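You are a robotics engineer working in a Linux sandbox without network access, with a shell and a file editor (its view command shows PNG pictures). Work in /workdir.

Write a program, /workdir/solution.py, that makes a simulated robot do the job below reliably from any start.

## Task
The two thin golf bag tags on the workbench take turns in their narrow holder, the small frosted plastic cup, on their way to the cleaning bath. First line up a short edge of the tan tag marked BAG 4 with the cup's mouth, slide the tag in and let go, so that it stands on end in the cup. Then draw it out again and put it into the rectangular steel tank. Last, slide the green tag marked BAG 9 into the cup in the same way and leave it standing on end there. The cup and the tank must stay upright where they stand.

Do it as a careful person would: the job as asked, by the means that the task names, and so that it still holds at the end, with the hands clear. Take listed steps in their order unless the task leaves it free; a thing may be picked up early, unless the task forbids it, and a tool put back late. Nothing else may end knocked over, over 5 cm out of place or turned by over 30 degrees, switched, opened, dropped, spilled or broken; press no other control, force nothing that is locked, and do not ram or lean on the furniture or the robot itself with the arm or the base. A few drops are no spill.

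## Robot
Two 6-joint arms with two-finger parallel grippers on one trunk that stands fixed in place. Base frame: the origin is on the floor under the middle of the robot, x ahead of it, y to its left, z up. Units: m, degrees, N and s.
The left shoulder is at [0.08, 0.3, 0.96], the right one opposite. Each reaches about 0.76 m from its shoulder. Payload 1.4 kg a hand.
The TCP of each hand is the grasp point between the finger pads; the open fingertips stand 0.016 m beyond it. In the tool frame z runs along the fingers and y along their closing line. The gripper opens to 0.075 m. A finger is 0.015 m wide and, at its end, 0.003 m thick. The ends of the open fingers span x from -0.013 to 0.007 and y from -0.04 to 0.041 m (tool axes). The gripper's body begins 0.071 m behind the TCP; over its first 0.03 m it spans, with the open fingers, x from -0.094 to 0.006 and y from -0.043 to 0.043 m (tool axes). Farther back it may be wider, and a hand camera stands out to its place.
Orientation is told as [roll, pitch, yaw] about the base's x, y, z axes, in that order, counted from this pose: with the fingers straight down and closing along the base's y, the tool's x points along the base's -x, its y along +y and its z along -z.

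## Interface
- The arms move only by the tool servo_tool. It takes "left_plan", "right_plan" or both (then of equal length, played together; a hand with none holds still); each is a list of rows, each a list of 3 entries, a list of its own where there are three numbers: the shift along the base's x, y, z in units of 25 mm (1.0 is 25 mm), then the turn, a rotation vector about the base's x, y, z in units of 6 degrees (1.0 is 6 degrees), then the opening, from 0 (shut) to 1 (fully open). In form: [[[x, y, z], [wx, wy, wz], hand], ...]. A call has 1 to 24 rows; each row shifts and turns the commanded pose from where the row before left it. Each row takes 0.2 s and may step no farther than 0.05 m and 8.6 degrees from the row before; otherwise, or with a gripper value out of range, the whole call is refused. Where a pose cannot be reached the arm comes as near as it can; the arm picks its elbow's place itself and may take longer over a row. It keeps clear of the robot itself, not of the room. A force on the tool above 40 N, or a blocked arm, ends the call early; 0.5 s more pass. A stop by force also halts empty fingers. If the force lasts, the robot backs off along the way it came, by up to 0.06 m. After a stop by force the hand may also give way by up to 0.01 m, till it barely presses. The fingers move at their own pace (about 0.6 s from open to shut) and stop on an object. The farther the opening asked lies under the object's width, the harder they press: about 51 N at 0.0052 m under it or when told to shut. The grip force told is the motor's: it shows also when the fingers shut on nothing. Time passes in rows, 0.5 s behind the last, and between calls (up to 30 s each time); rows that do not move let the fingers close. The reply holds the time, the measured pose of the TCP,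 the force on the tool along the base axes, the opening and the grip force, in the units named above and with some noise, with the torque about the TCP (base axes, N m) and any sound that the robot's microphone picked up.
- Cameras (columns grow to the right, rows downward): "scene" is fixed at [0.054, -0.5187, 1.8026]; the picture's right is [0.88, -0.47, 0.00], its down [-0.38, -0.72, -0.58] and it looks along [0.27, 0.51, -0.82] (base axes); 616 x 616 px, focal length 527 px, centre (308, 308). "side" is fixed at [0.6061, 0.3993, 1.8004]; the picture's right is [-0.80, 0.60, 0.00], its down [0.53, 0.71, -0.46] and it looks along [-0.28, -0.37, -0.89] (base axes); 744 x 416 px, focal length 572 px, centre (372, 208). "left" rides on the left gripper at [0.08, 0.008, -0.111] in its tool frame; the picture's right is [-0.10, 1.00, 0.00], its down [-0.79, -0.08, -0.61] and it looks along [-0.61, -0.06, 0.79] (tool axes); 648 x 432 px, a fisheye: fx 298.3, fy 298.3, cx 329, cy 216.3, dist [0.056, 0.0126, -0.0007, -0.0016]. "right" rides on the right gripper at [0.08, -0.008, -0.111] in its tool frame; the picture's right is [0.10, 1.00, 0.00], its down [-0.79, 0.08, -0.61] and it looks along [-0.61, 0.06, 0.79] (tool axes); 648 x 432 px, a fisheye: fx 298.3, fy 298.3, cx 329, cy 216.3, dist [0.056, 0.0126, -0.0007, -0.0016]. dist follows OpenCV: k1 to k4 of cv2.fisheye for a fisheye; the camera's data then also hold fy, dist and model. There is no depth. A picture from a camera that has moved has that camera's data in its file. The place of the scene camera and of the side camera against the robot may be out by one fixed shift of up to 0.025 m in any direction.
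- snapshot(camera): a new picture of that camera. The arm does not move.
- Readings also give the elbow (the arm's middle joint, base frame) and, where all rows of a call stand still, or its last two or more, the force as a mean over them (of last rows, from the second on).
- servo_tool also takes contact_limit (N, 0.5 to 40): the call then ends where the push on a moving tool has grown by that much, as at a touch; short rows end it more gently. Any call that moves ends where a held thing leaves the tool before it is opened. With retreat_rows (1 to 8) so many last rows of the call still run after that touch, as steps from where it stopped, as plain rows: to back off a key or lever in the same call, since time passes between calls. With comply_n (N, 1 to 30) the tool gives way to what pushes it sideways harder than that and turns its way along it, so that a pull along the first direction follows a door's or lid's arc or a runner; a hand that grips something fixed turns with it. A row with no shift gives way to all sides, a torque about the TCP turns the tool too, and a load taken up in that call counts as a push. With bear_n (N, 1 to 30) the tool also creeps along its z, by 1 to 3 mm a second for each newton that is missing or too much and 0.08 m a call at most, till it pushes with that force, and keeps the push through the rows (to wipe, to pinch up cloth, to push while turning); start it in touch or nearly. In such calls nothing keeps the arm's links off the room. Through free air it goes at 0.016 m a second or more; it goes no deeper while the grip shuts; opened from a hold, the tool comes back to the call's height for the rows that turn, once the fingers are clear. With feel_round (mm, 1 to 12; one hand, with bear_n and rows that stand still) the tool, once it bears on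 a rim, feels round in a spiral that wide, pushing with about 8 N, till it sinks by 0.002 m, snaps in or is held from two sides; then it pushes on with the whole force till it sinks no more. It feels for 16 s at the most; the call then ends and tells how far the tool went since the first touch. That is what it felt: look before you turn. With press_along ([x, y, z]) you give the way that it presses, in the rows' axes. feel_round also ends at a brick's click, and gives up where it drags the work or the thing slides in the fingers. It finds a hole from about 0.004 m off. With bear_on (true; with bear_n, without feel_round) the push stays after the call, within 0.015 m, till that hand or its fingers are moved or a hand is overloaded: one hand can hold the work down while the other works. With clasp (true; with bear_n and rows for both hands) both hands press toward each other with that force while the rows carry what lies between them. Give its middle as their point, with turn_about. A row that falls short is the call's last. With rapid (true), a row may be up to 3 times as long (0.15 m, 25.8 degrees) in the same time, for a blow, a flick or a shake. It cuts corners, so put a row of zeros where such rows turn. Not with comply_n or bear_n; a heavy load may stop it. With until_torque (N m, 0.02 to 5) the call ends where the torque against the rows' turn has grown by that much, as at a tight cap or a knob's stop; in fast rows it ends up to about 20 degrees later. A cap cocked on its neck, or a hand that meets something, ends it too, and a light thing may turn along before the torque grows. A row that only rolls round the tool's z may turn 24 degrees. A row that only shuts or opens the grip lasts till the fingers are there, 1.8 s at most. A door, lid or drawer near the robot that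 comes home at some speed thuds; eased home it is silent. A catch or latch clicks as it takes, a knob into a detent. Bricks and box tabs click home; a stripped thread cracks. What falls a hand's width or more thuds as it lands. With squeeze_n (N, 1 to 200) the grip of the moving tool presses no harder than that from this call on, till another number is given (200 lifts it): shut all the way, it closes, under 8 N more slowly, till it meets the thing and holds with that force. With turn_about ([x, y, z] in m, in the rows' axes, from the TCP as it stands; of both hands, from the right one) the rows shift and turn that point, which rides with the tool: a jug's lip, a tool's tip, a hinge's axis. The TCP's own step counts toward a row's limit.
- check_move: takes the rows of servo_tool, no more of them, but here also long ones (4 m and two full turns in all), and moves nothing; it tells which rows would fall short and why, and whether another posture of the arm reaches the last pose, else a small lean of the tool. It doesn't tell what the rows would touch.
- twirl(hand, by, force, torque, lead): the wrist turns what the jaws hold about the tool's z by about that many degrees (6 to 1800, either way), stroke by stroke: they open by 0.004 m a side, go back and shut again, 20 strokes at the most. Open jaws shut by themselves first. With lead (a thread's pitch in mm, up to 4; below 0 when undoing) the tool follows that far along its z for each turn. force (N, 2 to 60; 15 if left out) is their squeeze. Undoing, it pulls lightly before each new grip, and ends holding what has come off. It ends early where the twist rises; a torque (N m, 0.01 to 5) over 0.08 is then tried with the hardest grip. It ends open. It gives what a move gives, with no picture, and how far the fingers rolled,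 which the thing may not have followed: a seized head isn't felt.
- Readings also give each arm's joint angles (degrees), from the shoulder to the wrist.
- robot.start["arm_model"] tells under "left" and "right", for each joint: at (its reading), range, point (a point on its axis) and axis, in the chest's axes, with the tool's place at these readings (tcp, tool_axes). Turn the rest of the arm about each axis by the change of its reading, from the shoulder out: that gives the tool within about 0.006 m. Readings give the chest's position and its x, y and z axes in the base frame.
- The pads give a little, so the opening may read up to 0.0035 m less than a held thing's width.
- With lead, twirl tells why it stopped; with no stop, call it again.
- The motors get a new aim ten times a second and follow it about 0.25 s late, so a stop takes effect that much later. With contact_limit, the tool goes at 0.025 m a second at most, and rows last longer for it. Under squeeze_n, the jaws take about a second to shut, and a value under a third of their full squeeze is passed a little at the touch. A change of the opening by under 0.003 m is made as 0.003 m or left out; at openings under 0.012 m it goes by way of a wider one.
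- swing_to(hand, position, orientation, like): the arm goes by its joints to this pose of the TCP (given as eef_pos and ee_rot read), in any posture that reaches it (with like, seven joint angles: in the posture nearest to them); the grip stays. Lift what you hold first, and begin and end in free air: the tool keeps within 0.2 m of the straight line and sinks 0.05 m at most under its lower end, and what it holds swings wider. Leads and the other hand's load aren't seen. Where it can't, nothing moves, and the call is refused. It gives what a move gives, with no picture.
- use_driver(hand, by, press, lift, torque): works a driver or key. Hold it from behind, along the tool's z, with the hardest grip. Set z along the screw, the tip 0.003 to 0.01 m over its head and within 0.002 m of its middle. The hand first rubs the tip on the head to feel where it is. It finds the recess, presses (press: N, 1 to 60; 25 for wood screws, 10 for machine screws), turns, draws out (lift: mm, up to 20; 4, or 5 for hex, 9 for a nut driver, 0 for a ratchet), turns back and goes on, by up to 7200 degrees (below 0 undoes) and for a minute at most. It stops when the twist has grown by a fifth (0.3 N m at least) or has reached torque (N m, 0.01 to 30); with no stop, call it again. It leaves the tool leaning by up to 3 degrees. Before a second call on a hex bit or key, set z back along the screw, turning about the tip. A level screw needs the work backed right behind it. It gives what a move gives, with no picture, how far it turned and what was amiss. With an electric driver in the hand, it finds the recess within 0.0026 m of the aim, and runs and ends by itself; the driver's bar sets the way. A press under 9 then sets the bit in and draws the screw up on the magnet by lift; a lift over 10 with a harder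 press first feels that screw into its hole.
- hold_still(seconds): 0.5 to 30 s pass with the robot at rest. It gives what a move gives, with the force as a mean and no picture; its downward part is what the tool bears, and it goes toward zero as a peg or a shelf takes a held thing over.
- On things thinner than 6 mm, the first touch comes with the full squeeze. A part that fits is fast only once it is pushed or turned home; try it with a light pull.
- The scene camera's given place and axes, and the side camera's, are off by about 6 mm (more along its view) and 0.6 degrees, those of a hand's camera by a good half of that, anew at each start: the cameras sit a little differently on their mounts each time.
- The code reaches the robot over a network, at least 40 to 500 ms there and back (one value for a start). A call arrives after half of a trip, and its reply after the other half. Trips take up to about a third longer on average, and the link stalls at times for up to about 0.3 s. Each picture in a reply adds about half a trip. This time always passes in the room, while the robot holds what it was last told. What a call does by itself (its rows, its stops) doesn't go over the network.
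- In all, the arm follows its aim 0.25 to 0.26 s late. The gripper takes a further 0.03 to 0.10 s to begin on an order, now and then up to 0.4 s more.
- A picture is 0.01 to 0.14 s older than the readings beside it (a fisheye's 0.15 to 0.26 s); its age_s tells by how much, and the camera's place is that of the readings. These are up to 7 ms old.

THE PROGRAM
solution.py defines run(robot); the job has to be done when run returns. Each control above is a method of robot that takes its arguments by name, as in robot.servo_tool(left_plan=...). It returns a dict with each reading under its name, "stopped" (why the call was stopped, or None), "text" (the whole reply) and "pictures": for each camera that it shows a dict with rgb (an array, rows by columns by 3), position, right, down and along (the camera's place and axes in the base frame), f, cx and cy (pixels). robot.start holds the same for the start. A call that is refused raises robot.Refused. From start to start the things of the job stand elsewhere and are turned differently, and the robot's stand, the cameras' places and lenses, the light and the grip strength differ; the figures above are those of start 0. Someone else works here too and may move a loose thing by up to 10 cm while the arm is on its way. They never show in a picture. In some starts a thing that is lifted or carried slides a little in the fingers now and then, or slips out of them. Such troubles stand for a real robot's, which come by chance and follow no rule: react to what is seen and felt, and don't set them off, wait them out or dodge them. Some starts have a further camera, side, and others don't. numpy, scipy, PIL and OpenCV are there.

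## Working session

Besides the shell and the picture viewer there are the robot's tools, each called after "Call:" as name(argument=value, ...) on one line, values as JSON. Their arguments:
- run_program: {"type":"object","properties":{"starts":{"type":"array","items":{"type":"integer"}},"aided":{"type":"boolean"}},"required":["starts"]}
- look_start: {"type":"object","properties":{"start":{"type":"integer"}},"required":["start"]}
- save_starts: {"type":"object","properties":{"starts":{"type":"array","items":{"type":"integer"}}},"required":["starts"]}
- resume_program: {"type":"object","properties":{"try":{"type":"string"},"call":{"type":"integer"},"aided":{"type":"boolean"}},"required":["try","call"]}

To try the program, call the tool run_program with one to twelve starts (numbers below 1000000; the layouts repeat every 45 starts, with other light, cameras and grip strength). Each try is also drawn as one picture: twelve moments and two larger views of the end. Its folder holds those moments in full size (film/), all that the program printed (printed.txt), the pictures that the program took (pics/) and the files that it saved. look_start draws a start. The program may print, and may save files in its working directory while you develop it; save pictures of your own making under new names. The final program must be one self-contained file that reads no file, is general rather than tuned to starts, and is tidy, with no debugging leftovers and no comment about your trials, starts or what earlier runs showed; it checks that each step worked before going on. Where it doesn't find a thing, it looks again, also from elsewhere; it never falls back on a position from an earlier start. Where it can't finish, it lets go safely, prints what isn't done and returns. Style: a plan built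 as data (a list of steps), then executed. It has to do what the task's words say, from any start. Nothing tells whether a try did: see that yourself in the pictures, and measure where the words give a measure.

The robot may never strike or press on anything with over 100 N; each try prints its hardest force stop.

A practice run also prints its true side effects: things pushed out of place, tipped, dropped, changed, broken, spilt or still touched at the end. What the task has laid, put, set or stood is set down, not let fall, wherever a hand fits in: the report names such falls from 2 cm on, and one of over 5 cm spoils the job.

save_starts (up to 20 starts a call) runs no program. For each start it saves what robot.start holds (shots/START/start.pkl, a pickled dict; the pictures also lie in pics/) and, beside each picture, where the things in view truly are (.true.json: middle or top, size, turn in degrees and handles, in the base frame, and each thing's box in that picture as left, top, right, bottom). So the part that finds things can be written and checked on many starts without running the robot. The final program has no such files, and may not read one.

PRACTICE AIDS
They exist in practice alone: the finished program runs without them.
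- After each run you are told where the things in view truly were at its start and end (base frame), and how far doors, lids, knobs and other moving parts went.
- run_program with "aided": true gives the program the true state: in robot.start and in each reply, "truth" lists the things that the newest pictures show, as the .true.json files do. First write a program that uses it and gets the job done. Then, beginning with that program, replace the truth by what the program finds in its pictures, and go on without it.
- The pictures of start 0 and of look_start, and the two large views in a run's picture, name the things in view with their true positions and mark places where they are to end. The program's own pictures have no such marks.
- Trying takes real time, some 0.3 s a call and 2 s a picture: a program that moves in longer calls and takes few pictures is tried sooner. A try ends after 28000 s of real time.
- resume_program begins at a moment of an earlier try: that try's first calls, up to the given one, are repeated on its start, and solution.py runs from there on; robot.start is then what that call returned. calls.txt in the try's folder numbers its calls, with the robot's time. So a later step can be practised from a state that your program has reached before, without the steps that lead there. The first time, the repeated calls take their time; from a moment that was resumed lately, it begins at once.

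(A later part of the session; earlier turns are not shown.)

```bash
cd /workdir; cat src/7_job.py
```

```text
# ---------------------------------------------------------------- the job

HAND_CAMERA_DOUBT = 0.015, 4.0
MOST_FALL = 0.019
MOST_SETBACKS = 24
LOOKS = (0.25, 0), (0.33, 0), (0.22, 45), (0.25, -45)  # distances from a thing, and turns round it
WHERE_TO_SEEK = {  # by where a tag was last
    "bench": ("bench", "cup"), "edges": ("bench", "cup"), "lost": ("cup", "bench"), "cup": ("cup", "bench"),
    "faces": ("cup", "tank", "bench"), "tank": ("tank", "bench", "cup")}


class Job:
    """The steps of the job. Each one checks its result and raises Trouble if it isn't right."""

    def __init__(self, robot):
        self.room = Room(robot)
        self.hands = [Hand(robot, self.room, name) for name in SIDES]
        self.hand = None  # the one at work; the other is parked
        self.where = dict.fromkeys((*TAGS, "cup", "tank"), "bench")
        self.room.survey(self.where, robot.start["pictures"])

    @property
    def holder(self):
        return next((hand for hand in self.hands if hand.tag), None)

    def use(self, hand):
        for other in self.hands:
            if other is not hand:
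                other.park()
        self.hand = hand
        return hand

    # finding

    def survey(self):
        return self.room.survey([name for name, where in self.where.items() if where == "bench"])

    def require(self, *names):
        """Make sure that it is known roughly where these things are."""
        for name in names:
            if name not in self.room.things and not self.search(name):
                raise Trouble(f"{called(name)} is nowhere to be seen")

    def search(self, name):
        """Look for a thing on the bench: at once, with the arms out of the way, then with the hands' cameras."""
        room, last = self.room, (self.hand.pose[0] if self.hand else WORK_AREA[0])
        if room.survey([name]):
            return True
        self.use(None)
        if room.survey([name]):
            return True
        spots = grid(room.front + np.array([0.03, 0.16]), span(0.36, 0.18), [BENCH])
        for spot in sorted(spots, key=lambda spot: norm(spot - last)):
            hand = self.use(self.hands[0] if spot[1] > 0 else self.hands[1])
            hand.travel(plan_look(hand, spot, 0.3))
            view = hand.look()
            found = find(view, name, (spot, (0.16, 0.2)), HAND_CAMERA_DOUBT)
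            if found and not room.in_tank(found[0][0]):
                room.things[name] = hand.learn(name, found[0], view)
                return True
        return False

    def locate(self, name, near=None):
        """Measure a thing from free air with the working hand's camera; returns the view."""
        hand, room = self.hand, self.room
        for distance, swerve in LOOKS:
            hand.travel(plan_look(hand, place(room.things[name], HULLS[name].mean(0)), distance, near, swerve))
            fresh = name in self.survey()
            view = hand.look()
            found = find(view, name, room.area_of(name), HAND_CAMERA_DOUBT)
            if found:
                room.anchor(name, hand.learn(name, found[0], view), fresh)
                return view
        room.forget(name)
        if name in TAGS:
            self.where[name] = "lost"
        raise Trouble(f"{called(name)} is not where it was seen")

    def glimpse(self, name, off):
        """Measure a thing again from close by; returns the view, or None if it doesn't show the thing."""
        view = self.hand.look()
        found = refit(view, name, self.room.things[name], off)
        if not found:
            return None
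        self.room.correct(name, self.hand.learn(name, found[0], view))
        return view

    def measure(self, name, off):
        view = self.glimpse(name, off)
        if not view:
            raise Trouble(f"{called(name)} is not seen under the hand")
        return view

    def seen_in_cup(self, name, view):
        found = find_tag_in_cup(view, name, self.room.things["cup"])
        if found:
            self.room.things[name] = found[0]
        return bool(found)

    def is_in(self, name, vessel, near=None):
        """Look into the cup or the tank for a tag, from three sides if need be."""
        self.require(vessel)
        middle = self.room.things[vessel][0]
        nearest = min(self.hands, key=lambda hand: norm(middle - arm_base(hand.name)))
        for hand, aside in ((self.hand or nearest, -30), (self.hand or nearest, 40), (nearest, 0)):
            self.use(hand)
            steep = hand_rotation(azimuth(middle - arm_base(hand.name)) + aside, 0)
            view, near = self.locate(vessel, steep if near is None else near), None
            if vessel == "cup" and self.seen_in_cup(name, view):
                return True
            if vessel == "tank" and tag_share_of_tank(view, self.room.things[vessel]) > 0.12:
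                return True
        return False

    def take_stock(self, name):
        """After trouble: get the hands clear and find out where a tag is."""
        if self.hand:
            self.hand.mishaps.append(self.hand.joints)
        for hand in self.hands:
            hand.withdraw()
        if self.holder:
            return
        self.room.forget(name)
        for where in WHERE_TO_SEEK[self.where[name]]:
            if self.search(name) if where == "bench" else self.is_in(name, where):
                self.where[name] = where
                return
        raise Trouble(f"{called(name)} is nowhere to be seen")

    # the steps

    def pick_up(self, name):
        """Get a tag off the bench, held so that it can go deep into the cup."""
        for _ in range(4):
            self.require("cup", "tank")
            if self.holder:
                hand = self.use(self.holder)
                hand.look()
                onward = onward_costs(self.hands, name)
                cost = best_insertion(hand, hand.grip, later_costs(self.hands, name))[0]
                if (hand.grip_seen and CUP_HEIGHT - FLOOR - insertion_depth(hand.grip) < MOST_FALL
                        and cost < min(onward.values()) + 4 * DETOUR_COST):
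                    return
                self.set_down(plan_set_down(hand, onward))
            self.require(name)
            self.pinch(name)
        raise Trouble(f"the {name} tag can't be taken by its end")

    def pinch(self, name):
        room, looked = self.room, []
        while True:
            hand, tag, hold, opening = plan_pinch(self.hands, name, onward_costs(self.hands, name), self.hand)
            self.use(hand).opening = opening
            if hand in looked[-1:] or len(looked) > 2:
                break
            self.locate(name)
            looked.append(hand)
        room.things[name] = tag
        hand.travel(shifted(compose(tag, hold), 0.05 * Z))
        for height, nudges in ((0.018, 1), (0.007, 2), (-0.0025, 0)):
            self.measure(name, 0.025 if height > 0.01 else 0.012)
            hand.move(shifted(compose(room.things[name], hold), height * Z), nudges=nudges)
        hand.set_opening(0)
        if not TAG_WIDTH - 0.004 < hand.width < opening - 0.004:
            raise Trouble(f"the fingers missed the {name} tag")
        self.take(name, "edges")
        hand.shift(0.045 * Z)

    def take(self, name, by):
        self.hand.hold(name, self.room.things[name])
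        self.room.forget(name)
        self.where[name] = by

    def set_down(self, tag):
        hand, name = self.hand, self.hand.tag

        def lowered(height):
            pose = compose(tag, resting_hold(hand.grip))
            lowest = place(compose(pose, hand.grip), TAG_CORNERS)[:, 2].min()
            return shifted(pose, (height + max(BENCH - lowest, 0)) * Z)

        hand.travel(lowered(0.04))
        hand.look()
        hand.move(lowered(0.008), nudges=0)
        hand.move(lowered(-0.003), nudges=0)
        self.room.things[name] = tag
        self.where[name] = "bench"
        hand.let_go(min(hand.width + 0.014, FULL_OPENING))
        hand.shift(0.05 * Z)

    def sight_cup(self, view, towards, height, share, within):
        """Measure the cup past the held tag, from one place or another, till the hand is at that place."""
        hand, failed = self.hand, []

        def over(level):
            return over_cup(hand.grip, self.room.things["cup"], towards, level, *offset)

        while len(failed) < 3:
            offset = plan_sighting(hand, view, towards, height, share + 0.1 * len(failed), failed)
            hand.travel(over(0.018))
            for _ in range(4):
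                hand.move(over(height), nudges=1)
                seen = self.glimpse("cup", within + 0.007)
                if not seen:
                    break
                if norm(over(height)[0] - hand.pose[0]) < within:
                    return seen
            failed.append(offset)
        raise Trouble("the cup is not seen under the hand")

    def insert(self, name):
        """Hang the held tag over the cup's mouth, slide it in and let go."""
        self.require("cup", "tank")
        hand, room = self.use(self.holder), self.room

        def directions():
            return choose([best_insertion(hand, hand.grip, later_costs(self.hands, name))], "reach the cup")

        def over(height):
            return over_cup(hand.grip, room.things["cup"], towards, height)

        view = self.locate("cup", hand_rotation(directions()[0], 60))
        view = self.sight_cup(view, directions()[0], height=0.018, share=0.9, within=0.013)
        towards, release = directions()
        self.sight_cup(view, towards, height=0.006, share=0.42, within=0.0035)
        for _ in range(3):
            hand.move(over(0.006))
            hand.look()
            foot = place(compose(hand.pose, hand.grip), -TAG_LENGTH / 2 * X)
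            if hand.grip_seen and norm((foot - room.things["cup"][0])[:2]) < 0.003:
                break
        else:
            raise Trouble(f"the {name} tag can't be lined up with the cup")
        deepest = insertion_depth(hand.grip)
        for depth in (0.008, 0.04):
            if hand.move(over(-depth), pace=0.008, nudges=1)[2] > 0.005:
                raise Trouble(f"the {name} tag catches on the cup")
        for towards in sweep(towards, release):
            hand.move(over(0.01 - deepest), pace=0.008, nudges=0)
        if hand.move(over(-deepest), pace=0.008, nudges=1)[2] > 0.005:
            raise Trouble(f"the {name} tag catches in the cup")
        self.where[name] = "cup"
        hand.let_go(PINCH_OPENING)
        hand.rise()
        if not self.is_in(name, "cup", hand_rotation(towards, 20)):
            raise Trouble(f"the {name} tag is not seen in the cup")

    def draw(self, name):
        """Take the tag in the cup by its faces and lift it out."""
        room = self.room
        self.require("cup", "tank")
        hand, tilt, towards, _ = plan_draw(self.hands, room.things[name])
        self.use(hand).opening = DRAW_OPENING
        if not self.is_in(name, "cup", hand_rotation(towards, tilt)) or self.hand is not hand:
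            raise Trouble(f"the {hand.name} hand doesn't see the {name} tag in the cup")
        _, tilt, towards, out = plan_draw([hand], room.things[name])

        def straddling(depth):
            cup, across = room.things["cup"], heading(towards + 90)
            lean = dot(place(room.things[name], TAG_LENGTH / 2 * X) - cup[0], across) * across
            return shifted(draw_pose(cup, towards, tilt, depth), 0.6 * lean)

        first, *others = np.minimum([-0.035, -0.012, -0.006], lowest_view(hand, tilt))
        hand.travel(straddling(first))
        for depth, off in zip([*others, -0.006], (0.025, 0.012, 0.012)):
            self.seen_in_cup(name, self.measure("cup", off))
            hand.move(straddling(depth), pace=0.008)
        if hand.move(straddling(ENTRY_DEPTH), pace=0.008, nudges=1)[2] > 0.004:
            raise Trouble("the fingers catch on the cup's mouth")
        cup = room.things["cup"]
        hand.set_opening(0.016)
        hand.move(draw_pose(cup, towards, tilt, DRAW_DEPTH), pace=0.005, nudges=1)
        hand.set_opening(0)
        if abs(hand.width - 0.004) > 0.0018:
            raise Trouble(f"the fingers missed the {name} tag")
        room.things[name] = standing_pose(cup[0] + FLOOR * Z, towards + 90)
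        self.take(name, "faces")
        for bearing, lift in [*((bearing, 0.04) for bearing in (towards, *sweep(towards, out))), (out, DRAW_LIFT)]:
            hand.move(shifted(draw_pose(cup, bearing, tilt, DRAW_DEPTH), lift * Z), nudges=0)

    def lay_flat(self, poses):
        """Stand the tag that hangs from the hand on a floor, and ease it over as far as there is room."""
        hand, (centred, standing, *leaning) = self.hand, poses
        hand.move(shifted(centred, 0.05 * Z), nudges=0)
        if hand.move(shifted(standing, 0.03 * Z), nudges=1)[2] > 0.015:
            raise Trouble(f"the {hand.tag} tag catches on something")
        hand.move(shifted(standing, -0.002 * Z), pace=0.008, nudges=0)
        hand.let_go(TIPPING[0][2])
        for pose, (_, _, opening) in zip(leaning, TIPPING):
            hand.opening = opening
            if norm(hand.move(pose, pace=0.005, nudges=0)) > 0.006:
                break
        hand.rise()

    def put_in_tank(self, name):
        self.require("tank")
        hand = self.use(self.holder)

        def plan(near=None):
            return plan_tipping(hand, place(self.room.things["tank"], TANK_PLACES), near)

        self.locate("tank", plan()[0][1])
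        centred = plan()[0]
        hand.travel(shifted(centred, TANK_APPROACH * Z))
        hand.move(shifted(centred, 0.08 * Z), nudges=0)
        self.measure("tank", 0.024)
        self.lay_flat(plan(centred[1]))
        self.where[name] = "tank"
        if not self.is_in(name, "tank"):
            raise Trouble(f"the {name} tag is not seen in the tank")

    def finish(self):
        """Put down what is still held, and take both hands out of the way."""
        for hand in self.hands:
            hand.withdraw()
        if self.holder:
            hand = self.use(self.holder)
            if self.where[hand.tag] == "edges":
                self.set_down(plan_set_down(hand, {hand: 0}))
            else:
                poses = plan_tipping(hand, self.room.bare_places())
                hand.travel(shifted(poses[0], TANK_APPROACH * Z))
                self.lay_flat(poses)
        self.use(None)


def called(name):
    return f"the {name} tag" if name in TAGS else f"the {name}"


Step = namedtuple("Step", "title action tag starts_from")

PLAN = [
    Step("pick up the tan tag", Job.pick_up, "tan", ("bench", "edges")),
    Step("stand the tan tag in the cup", Job.insert, "tan", ("edges",)),
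    Step("draw the tan tag out of the cup", Job.draw, "tan", ("cup",)),
    Step("put the tan tag into the tank", Job.put_in_tank, "tan", ("faces",)),
    Step("pick up the green tag", Job.pick_up, "green", ("bench", "edges")),
    Step("stand the green tag in the cup", Job.insert, "green", ("edges",)),
]


def step_for(tag, where):
    """The number of the first step that takes a tag on from where it is."""
    own = [number for number, step in enumerate(PLAN) if step.tag == tag]
    return next((number for number in own if where in PLAN[number].starts_from), own[-1] + 1)


def run(robot):
    def succeeds(action, *arguments, tries=1):
        for _ in range(tries):
            try:
                action(*arguments)
                return True
            except (Trouble, robot.Refused, np.linalg.LinAlgError) as trouble:
                print(f"  trouble: {trouble}")
        return False

    job = Job(robot)
    number = setbacks = 0
    while number < len(PLAN):
        step = PLAN[number]
        print(step.title)
        if succeeds(step.action, job, step.tag):
            number += 1
        elif setbacks < MOST_SETBACKS and succeeds(job.take_stock, step.tag, tries=3):
            number, setbacks = step_for(step.tag, job.where[step.tag]), setbacks + 1
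        else:
            break
    succeeds(job.finish, tries=3)
    print("Not done: " + "; ".join(step.title for step in PLAN[number:]) if number < len(PLAN) else "Done.")
```

```bash
cd /workdir; cat src/4_room.py src/5_hand.py
```

```text
# ---------------------------------------------------------------- what is known of the bench

WORK_AREA = np.array([0.5, -0.05, BENCH]), (0.26, 0.6)
MAP_CELL, MAP_CORNER, MAP_SHAPE = 0.01, np.array([0.1, -1.0]), (85, 185)
CLUTTER_HEIGHT = 0.16  # assumed for whatever is not known to be bare wood
FIXED_CAMERA_DOUBT = 0.012, 1.0
FIXED_CAMERA_ERROR = 0.06

TAG_POINTS = grid(span(TAG_LENGTH / 2, TAG_LENGTH / 6), span(TAG_WIDTH / 2, TAG_WIDTH / 4), [0])
TAG_CORNERS = grid([-1, 1], [-1, 1], [-1, 1]) * [TAG_LENGTH, TAG_WIDTH, TAG_THICK] / 2
HULLS = {
    "tan": TAG_CORNERS,
    "green": TAG_CORNERS,
    "cup": np.vstack([CUP_RIM * heading(np.arange(0, 360, 30.0)) + z * Z for z in (0, CUP_HEIGHT)]),
    "tank": grid([-TANK_LENGTH / 2, TANK_LENGTH / 2], [-TANK_WIDTH / 2, TANK_WIDTH / 2], [0, TANK_HANDLES]),
}


def outside(*excess):
    """Signed distance to a box, from how far a point lies beyond each pair of its faces."""
    excess = np.stack(np.broadcast_arrays(*excess), -1)
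    return norm(np.maximum(excess, 0)) + np.minimum(excess.max(-1), 0)


def distance_to(name, pose, points, hollow=False):
    x, y, z = np.moveaxis((points - pose[0]) @ pose[1], -1, 0)
    if name == "cup":
        return outside(np.hypot(x, y) - CUP_RIM - CUP_WALL / 2, z - CUP_HEIGHT)
    if name in TAGS:
        return outside(abs(x) - TAG_LENGTH / 2, abs(y) - TAG_WIDTH / 2, abs(z) - TAG_THICK / 2)
    beyond = outside(abs(x) - TANK_LENGTH / 2 + 0.014, abs(y) - TANK_WIDTH / 2 + 0.014) - 0.014
    walls = outside(abs(beyond + 0.0015) - 0.0015 if hollow else beyond, z - TANK_HEIGHT)
    return np.minimum(walls, outside(abs(abs(x) - TANK_LENGTH / 2) - 0.003, abs(y) - 0.028, z - TANK_HANDLES))


def upright(pose):
    return pose[0], align(pose[1][:, 2], Z) @ pose[1]


def on_bench(view, name, pose):
    """Slide a thing along the line of sight till it stands on the bench."""
    middle = place(pose, HULLS[name].mean(0))
    level = BENCH + (TAG_THICK / 2 if name in TAGS else 0)
    ray = middle - view.pose[0]
    return upright(shifted(pose, ray * (level - pose[0][2]) / ray[2]))


class Room:
    """The things' poses, and the parts of the bench that were seen to be bare."""

    def __init__(self, robot):
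        self.robot = robot
        self.cameras = [name for name in ("scene", "side") if name in robot.start["pictures"]]
        self.things = {}
        self.sightings = {camera: {} for camera in self.cameras}
        self.offsets = {}
        self.anchored = False
        self.bare = {}
        self.clutter = np.zeros(MAP_SHAPE)
        self.front = WORK_AREA[0][0]  # the bench is known to reach at least this far towards the robot

    def area_of(self, name, reach=0.14):
        if name not in self.things:
            return WORK_AREA
        return np.append(self.things[name][0][:2], BENCH), (reach, reach)

    def survey(self, names, pictures=None):
        """Look for things with the fixed cameras; returns the names of those that were seen."""
        pictures = pictures or {camera: self.robot.snapshot(camera=camera)["pictures"][camera]
                                for camera in self.cameras}
        views = {camera: View(pictures[camera]) for camera in self.cameras}
        seen = []
        for name in names:
            found = {camera: find(view, name, self.area_of(name), FIXED_CAMERA_DOUBT) for camera, view in views.items()}
            poses = {camera: on_bench(views[camera], name, pair[0]) for camera, pair in found.items() if pair}
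            if name in TAGS:
                poses = {camera: pose for camera, pose in poses.items()
                         if not self.in_tank(pose[0] + self.offsets.get(camera, 0))}
            if poses:
                self.adopt(name, poses, max(poses, key=lambda camera: found[camera][1]))
                seen.append(name)
        for camera, view in views.items():
            self.map_bare_wood(camera, view)
        self.map_clutter()
        if not self.anchored:
            self.front = min([WORK_AREA[0][0]] + [pose[0][0] for pose in self.things.values()])
        return seen

    def in_tank(self, point):
        return "tank" in self.things and distance_to("tank", self.things["tank"], point) < 0

    def adopt(self, name, poses, clearest):
        """Take a thing's pose from the cameras that agree with the clearest one."""
        agreeing = [camera for camera in poses if norm(poses[camera][0] - poses[clearest][0]) < 1.5 * FIXED_CAMERA_ERROR]
        places = [poses[camera][0] + self.offsets[camera] for camera in agreeing if camera in self.offsets]
        middle = np.mean(places or [poses[camera][0] for camera in agreeing], 0)
        if name in self.things and norm(middle - self.things[name][0]) > 0.02:
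            self.forget_sightings(name)
        self.things[name] = middle, poses[clearest][1]
        for camera in agreeing:
            self.sightings[camera][name] = poses[camera]
            self.offsets.setdefault(camera, middle - poses[camera][0])

    def forget_sightings(self, name):
        for sightings in self.sightings.values():
            sightings.pop(name, None)

    def forget(self, name):
        self.things.pop(name, None)
        self.forget_sightings(name)

    def anchor(self, name, pose, fresh):
        """A hand has measured a thing: move all that the fixed cameras told along with it.

        Unless they have just seen it too, a large shift means that the thing itself was moved.
        """
        shift = (pose[0] - self.things[name][0]) * [1, 1, 0]
        if norm(shift) < (FIXED_CAMERA_ERROR if fresh or not self.anchored else 0.02):
            self.things = {other: shifted(old, shift) for other, old in self.things.items()}
            self.offsets = {camera: offset + shift for camera, offset in self.offsets.items()}
            self.front += shift[0]
            self.anchored = True
            self.map_clutter()
        else:
            self.forget_sightings(name)
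        self.things[name] = pose

    def correct(self, name, pose):
        """Take a better pose for a thing; a tag that stands in it goes along."""
        old = self.things[name]
        for tag in TAGS:
            if tag != name and tag in self.things and distance_to(name, old, self.things[tag][0]) < 0:
                self.things[tag] = shifted(self.things[tag], pose[0] - old[0])
        self.things[name] = pose

    def map_bare_wood(self, camera, view):
        cells = np.append(MAP_CORNER, BENCH) + MAP_CELL * grid(*map(np.arange, MAP_SHAPE), [0])
        pixels = view.project(cells)
        red, green, blue = (sample(image, pixels) + 8 for image in (view.red, view.green, view.blue))
        colour = np.stack([red, np.log(red / green), np.log(green / blue)], -1)
        in_sight = view.sees(pixels)
        warm = in_sight & (colour > [80, 0.12, 0.12]).all(1)
        red, warmth, yellowness = (colour / (np.median(colour[warm], 0) if warm.any() else np.inf)).T
        wood = (red > 0.4) & (warmth > 0.5) & (yellowness > 0.4) & (yellowness < 2 * warmth)
        for name, pose in self.sightings[camera].items():
            view.cover(place(pose, HULLS[name]), int(0.008 / view.pixel_size(pose[0])))
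        self.bare[camera] = self.bare.get(camera, False) | in_sight & (wood | ~view.sees(pixels))

    def map_clutter(self):
        bare = np.zeros(MAP_SHAPE, bool)
        for camera, wood in self.bare.items():
            cells = np.rint(self.offsets.get(camera, Z)[:2] / MAP_CELL).astype(int)
            bare |= np.roll(wood.reshape(MAP_SHAPE), cells, (0, 1))
        self.clutter = np.clip(2.5 * gaussian_filter(1.0 - bare, 1.5) - 0.25, 0, 1)

    def clutter_at(self, points):
        cells = (np.maximum(points[..., :2], [self.front, -np.inf]) - MAP_CORNER) / MAP_CELL
        return sample(self.clutter, cells[..., ::-1])

    def bare_places(self):
        """Points on the bench with bare wood all round them."""
        places = grid(self.front + np.arange(0.04, 0.2, 0.04), span(0.4, 0.04), [BENCH])
        clutter = self.clutter_at(places[:, None] + 0.05 * heading(np.arange(0, 360, 45))).max(1)
        return places[clutter <= np.percentile(clutter, 30)]

    def clearance(self, points, radii, ignore=(), hollow=False):
        """Least distance of rows of spheres to the known things."""
        gaps = [distance_to(name, pose, points, hollow) - radii
                for name, pose in self.things.items() if name not in ignore]
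        return np.min(gaps, (0, -1)) if gaps else np.ones(points.shape[:-2])

    def intrusion(self, points, radii):
        """How deep rows of spheres may reach into unknown things."""
        return np.max(np.maximum(BENCH + CLUTTER_HEIGHT + radii - points[..., 2], 0) * self.clutter_at(points), -1)

# ---------------------------------------------------------------- the hands

FULL_OPENING = 0.075
ROW_SHIFT, ROW_TURN, MOST_ROWS = 0.025, 6.0, 24
FINGER_PROFILE = np.array([[-4.7, 3, 15.5, 2], [-17, 5, 1.7, 3], [-29, 7, -13, 3], [-47, 14.5, -31, 4],
                           [-70, 22, -49, 5], [-90, 22, -65, 6]])  # far x, thickness, z (mm), points
LINK_RADIUS = 0.05
SAFE_HEIGHT = BENCH + 0.125
OFFSET_DOUBT = np.array([0.7, 1.2, 1.2, 1.5, 1.5, 4.0])  # degrees by which the joints' readings may be out
TOPS = {"tan": 0.0, "green": 0.0, "cup": CUP_HEIGHT, "tank": TANK_HEIGHT}  # where a thing is measured best
FIRST_LEAD, MOST_LEAD = np.array([0.08, 0.55, 0.4, 0.35, 0.25, 0.2]), 1.6  # degrees, joint by joint


class Trouble(Exception):
    """Something did not go as planned; the step is tried again from a fresh look."""


def hand_spheres(opening, held=None):
    """Centres in the tool frame and radii of spheres that stand for a hand and what it holds."""
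    parts = [(grid(np.linspace(far, 6, int(count)), [-500 * opening - thick, 500 * opening + thick], [z]) / 1000, 0.0)
             for far, thick, z, count in FINGER_PROFILE]
    parts += [(grid(np.linspace(-0.094, 0.006, 6), span(0.043, 0.043 / 2), [-0.071, -0.101]), 0.0),
              ([[-0.044, 0, -0.135]], 0.04), ([[0.08, 0, -0.111]], 0.03), ([[0.04, 0, -0.125]], 0.012)]
    if held is not None:
        parts.append((place(held, TAG_POINTS), TAG_THICK / 2))
    return np.vstack([points for points, _ in parts]), np.concatenate([[r] * len(points) for points, r in parts])


class Hand:
    """One arm: where it is, what it holds, and how it moves and looks."""

    def __init__(self, robot, room, name):
        self.robot, self.room, self.name = robot, room, name
        self.reading = robot.start
        self.aim = self.read()
        self.adrift = False  # after a stop, the commanded pose is only known roughly
        self.opening = FULL_OPENING
        self.lead = np.array([-FIRST_LEAD, FIRST_LEAD])  # for joints that turn backwards and forwards
        self.offsets = np.zeros(6)  # the true joint angles less those that are read
        self.sightings = []
        self.mishaps = []  # the postures in which there was trouble
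        self.mount, self.mount_match = drawn_mount(name), 0.0
        self.tag, self.grip = None, None  # the tag in the hand, and its pose in the tool frame
        self.held_width, self.grip_seen = 0.0, False
        self.calibrate(robot.start["pictures"][name])

    def read(self):
        rot = Rotation.from_euler("xyz", self.reading[f"{self.name}_ee_rot"], degrees=True).as_matrix()
        return np.array(self.reading[f"{self.name}_eef_pos"]), rot @ HAND_DOWN

    @property
    def joints(self):
        return joints_for(self.name, self.read())

    @property
    def pose(self):
        return self.pose_at(self.joints)

    @property
    def width(self):
        return self.reading[f"{self.name}_gripper_width"]

    def pose_at(self, joints):
        return pick(forward(self.name, joints + self.offsets), 0)

    def joints_for(self, pose):
        return joints_for(self.name, pose) - self.offsets

    def reaching(self, pose, within):
        joints = np.clip(self.joints_for(pose), JOINT_LOW, JOINT_HIGH)
        if norm(self.pose_at(joints)[0] - pose[0]) > within:
            raise Trouble(f"the {self.name} arm can't reach far enough")
        return joints

    def spheres(self, joints, opening, held):
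        """Spheres for the hand and the arm in the room, for rows of joint angles."""
        *poses, links = forward(self.name, joints + self.offsets)
        points, radii = hand_spheres(opening, held)
        return np.concatenate([place(poses, points), links], 1), np.append(radii, [LINK_RADIUS] * links.shape[1])

    def strain(self, poses, opening, held=None, ignore=(), hollow=False, wanted=0.03):
        """A cost for each of many poses: high near joint limits, things and repeated mishaps, infinite beyond."""
        joints = self.joints_for(poses)
        cost, usable = np.full(len(joints), np.inf), slack(joints) > 1
        if usable.any():
            points, radii = self.spheres(joints[usable], opening, held)
            bulky = radii > 0.01
            gap = np.minimum(self.room.clearance(points, radii, ignore, hollow),
                             (points[:, bulky, 2] - radii[bulky]).min(1) - BENCH)
            left = slack(joints[usable])
            cost[usable] = (0.1 * np.maximum(16 - left, 0) ** 2 + 4 * np.maximum(5 - left, 0) ** 2
                            + 60 * np.maximum(1 - gap / wanted, 0) ** 2 + np.where(gap > 0.003, 0, np.inf)
                            + 300 * self.room.intrusion(points, radii))
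        mishaps = sum(np.exp(-(norm(joints - posture) / 20) ** 2) for posture in self.mishaps)
        return cost + 25 * np.maximum(mishaps - 1, 0)

    # looking

    def calibrate(self, picture):
        mount, match = measure_mount(self.name, picture, self.width)
        if match > self.mount_match:
            self.mount, self.mount_match = mount, match

    def look(self):
        """A view from the hand's camera, with the hand itself marked as hidden."""
        picture = self.robot.snapshot(camera=self.name)["pictures"][self.name]
        if self.mount_match < 0.9 and self.tag is None:
            self.calibrate(picture)
        view = View(picture, compose(self.pose, self.mount))
        for side in (1, -1):
            view.cover(place(self.pose, finger_edge(side, self.width)))
        view.cover(place(self.pose, grid(span(0.047, 0.005) - 0.042, span(0.065, 0.01), [-0.06, -0.085])))
        if self.tag:
            self.track(view)
            view.cover(place(compose(self.pose, self.grip), TAG_CORNERS))
        return view

    def track(self, view):
        """Measure how the held tag sits in the fingers, where it may have slid and swivelled."""
        if self.width < TAG_WIDTH / 2:
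            return
        found = []
        for swivel in (0, 15, -15, 30, -30):
            guess = compose((FINGERTIP - turn(Y, swivel) @ FINGERTIP, turn(Y, swivel)), self.grip)
            found.append(fit_label(view, self.tag, compose(self.pose, guess), [0.008] * 3 + [8] * 3, 0.016))
            if found[-1][1] > 0.9:
                break
        best = best_of(found, 0.7)
        self.grip_seen = bool(best)
        if best:
            self.grip = compose(invert(self.pose), best[0])

    def learn(self, name, seen, view):
        """Correct the joints' offsets and a view by a thing that it shows; returns the thing's true pose."""
        top = compose(invert(self.pose), (place(seen, TOPS[name] * Z), seen[1]))
        self.sightings.append((name, self.joints, *top))
        self.offsets = least_squares(self.discrepancies, self.offsets).x
        view.pose = compose(self.pose, self.mount)
        return upright(shifted(compose(self.pose, top), -TOPS[name] * Z))

    def discrepancies(self, offsets):
        """With the right offsets, things are seen upright on the bench, and mostly where they were seen last."""
        names, joints, *tops = map(np.array, zip(*self.sightings))
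        points, rots = compose(forward(self.name, joints + offsets), tops)
        heights = [BENCH + (TOPS[name] or TAG_THICK / 2) for name in names]
        last = [max(np.flatnonzero(names[:k] == name), default=k) for k, name in enumerate(names)]
        turned = (azimuth(rots[..., 0]) - azimuth(rots[last, :, 0]) + 90) % 180 - 90
        misses = np.column_stack([np.degrees(rots[:, :2, 2]), turned * (names != "cup"),
                                  (points[:, 2] - heights) / 0.003, (points - points[last])[:, :2] / 0.003])
        return np.append(offsets / OFFSET_DOUBT, np.arcsinh(misses))

    # moving

    def play(self, aims, rest=1):
        """Command a row for each of these poses (as they are read), then stand still."""
        rows = []
        for aim in aims + aims[-1:] * rest:
            rows.append([((aim[0] - self.aim[0]) / ROW_SHIFT).tolist(),
                         (rotvec(aim[1] @ self.aim[1].T) / ROW_TURN).tolist(), self.opening / FULL_OPENING])
            self.aim = aim
        for first in range(0, len(rows), MOST_ROWS):
            self.reading = self.robot.servo_tool(**{f"{self.name}_plan": rows[first:first + MOST_ROWS]})
            self.adrift |= any("out of reach" in key for key in self.reading)
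            if self.reading["stopped"]:
                break
        if self.reading["stopped"] or norm(self.aim[0] - self.read()[0]) > 0.03:
            self.aim, self.adrift = self.read(), True
            raise Trouble(f"the {self.name} arm stopped: {self.reading['stopped'] or 'it fell short'}")
        if self.has_lost_tag():
            raise Trouble(f"the {self.tag} tag has slipped")

    def straight_to(self, aim, pace):
        shift, spin = aim[0] - self.aim[0], rotvec(aim[1] @ self.aim[1].T)
        count = int(max(norm(shift) / pace, norm(spin) / 5)) + 1
        self.play([(self.aim[0] + shift * share, turn(unit(spin), norm(spin) * share) @ self.aim[1])
                   for share in np.arange(1, count + 1) / count])

    def move(self, pose, pace=0.012, nudges=2, within=0.0015):
        """Go straight to a pose and, if it is in free air, nudge the arm on till it is there.

        Friction keeps each joint short of its aim, so the aim leads by as much as it last trailed.
        Returns by how much the hand misses the pose.
        """
        wanted = self.reaching(pose, 0.005)
        for _ in range(1 + nudges):
            way = wanted - self.joints
            aim = wanted + self.lead.mean(0) + np.ptp(self.lead, axis=0) / 2 * np.clip(way / 0.2, -1, 1)
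            aim = np.clip(aim, JOINT_LOW, JOINT_HIGH)
            self.straight_to(pick(forward(self.name, aim), 0), pace)
            if nudges:
                trail = np.clip(aim - self.joints, -MOST_LEAD, MOST_LEAD)
                self.lead += 0.6 * (trail - self.lead) * [way < -0.2, way > 0.2]
            if norm(pose[0] - self.pose[0]) < within and norm(rotvec(pose[1] @ self.pose[1].T)) < 600 * within:
                break
        return self.pose[0] - pose[0]

    def shift(self, by, pace=0.012):
        self.straight_to(shifted(self.aim, by), pace)

    def set_opening(self, opening):
        self.opening = opening
        self.play([self.aim], rest=2)

    def hold(self, name, pose):
        self.tag, self.grip, self.held_width = name, compose(invert(self.pose), pose), self.width

    def let_go(self, opening):
        self.tag = self.grip = None
        self.set_opening(opening)

    def rise(self):
        """Go straight up till the hand and what it holds are clear of the things, or the joints end."""
        points, radii = hand_spheres(self.width, self.grip)
        missing = SAFE_HEIGHT - (place(self.pose, points)[:, 2] - radii).min()
        lifts = [lift for lift in np.arange(0.01, missing, 0.005)
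                 if slack(joints_for(self.name, shifted(self.aim, lift * Z))) > 0.5]
        if lifts:
            self.shift(lifts[-1] * Z, pace=0.02)

    def withdraw(self):
        """After trouble: give up a grip that has failed, and get clear."""
        if self.has_lost_tag():
            self.tag = self.grip = None
        if self.tag is None and self.opening == 0:
            self.set_opening(min(self.width + 0.012, FULL_OPENING))
        self.rise()

    def has_lost_tag(self):
        return self.tag is not None and self.width < self.held_width - 0.002

    def regain_aim(self):
        """Command the present pose outright, so that further steps count from a known one."""
        position, orientation, joints = (self.reading[f"{self.name}_{key}"]
                                         for key in ("eef_pos", "ee_rot", "joint angles"))
        self.aim, self.adrift = self.read(), False
        self.reading = self.robot.swing_to(hand=self.name, position=position, orientation=orientation, like=joints)

    def park(self):
        s = SIDES[self.name]
        pose = np.array([0.2, 0.52 * s, 1.13]), hand_rotation(55 * s, 30)
        if norm(pose[0] - self.aim[0]) > 0.01:
            self.rise()
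            self.travel(pose)

    def travel(self, pose):
        """Go to a pose by the joints, with the arm raised on the way as far as things require."""
        if self.adrift:
            self.regain_aim()
        start, goal = joints_for(self.name, self.aim), self.reaching(pose, 0.012)
        shoulder = np.eye(6)[1]
        routes = [np.array([start, start - first * shoulder, goal - second * shoulder, goal])
                  for first, second in itertools.product((0, 5, 10, 16, 24), repeat=2)]
        route = min(routes, key=self.route_cost)
        self.play(self.aims_along(route))

    def route_cost(self, route):
        joints = np.vstack([np.linspace(a, b, 3 + int(abs(b - a).max() / 3)) for a, b in zip(route, route[1:])])
        points, radii = self.spheres(joints, max(self.width, self.opening), self.grip)
        gaps = np.minimum(self.room.clearance(points, radii), (points[..., 2] - radii).min(1) - BENCH)
        from_ends = np.minimum(*(norm(points - points[end]).max(1) for end in (0, -1)))
        wanted = np.minimum(min(gaps[0], gaps[-1]) + 0.4 * from_ends, 0.04)
        intrusion = self.room.intrusion(points, radii)
        return (abs(np.diff(route, axis=0)).max(1).sum() + 10000 * np.maximum(wanted - gaps, 0).max()
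                + 1000 * intrusion.max() + 20 * intrusion.sum())

    def aims_along(self, route):
        aims = []
        for a, b in zip(route, route[1:]):
            positions, rotations, _ = forward(self.name, np.linspace(a, b, 21))
            turns = norm(rotvec(rotations[1:] @ np.swapaxes(rotations[:-1], 1, 2)))
            count = int(np.ceil(20 * max(norm(np.diff(positions, axis=0)).max() / 0.035, turns.max() / 7.5) - 1e-6))
            if count:
                aims += zip(*forward(self.name, np.linspace(a, b, count + 1)[1:])[:2])
        return aims or [self.aim]
```

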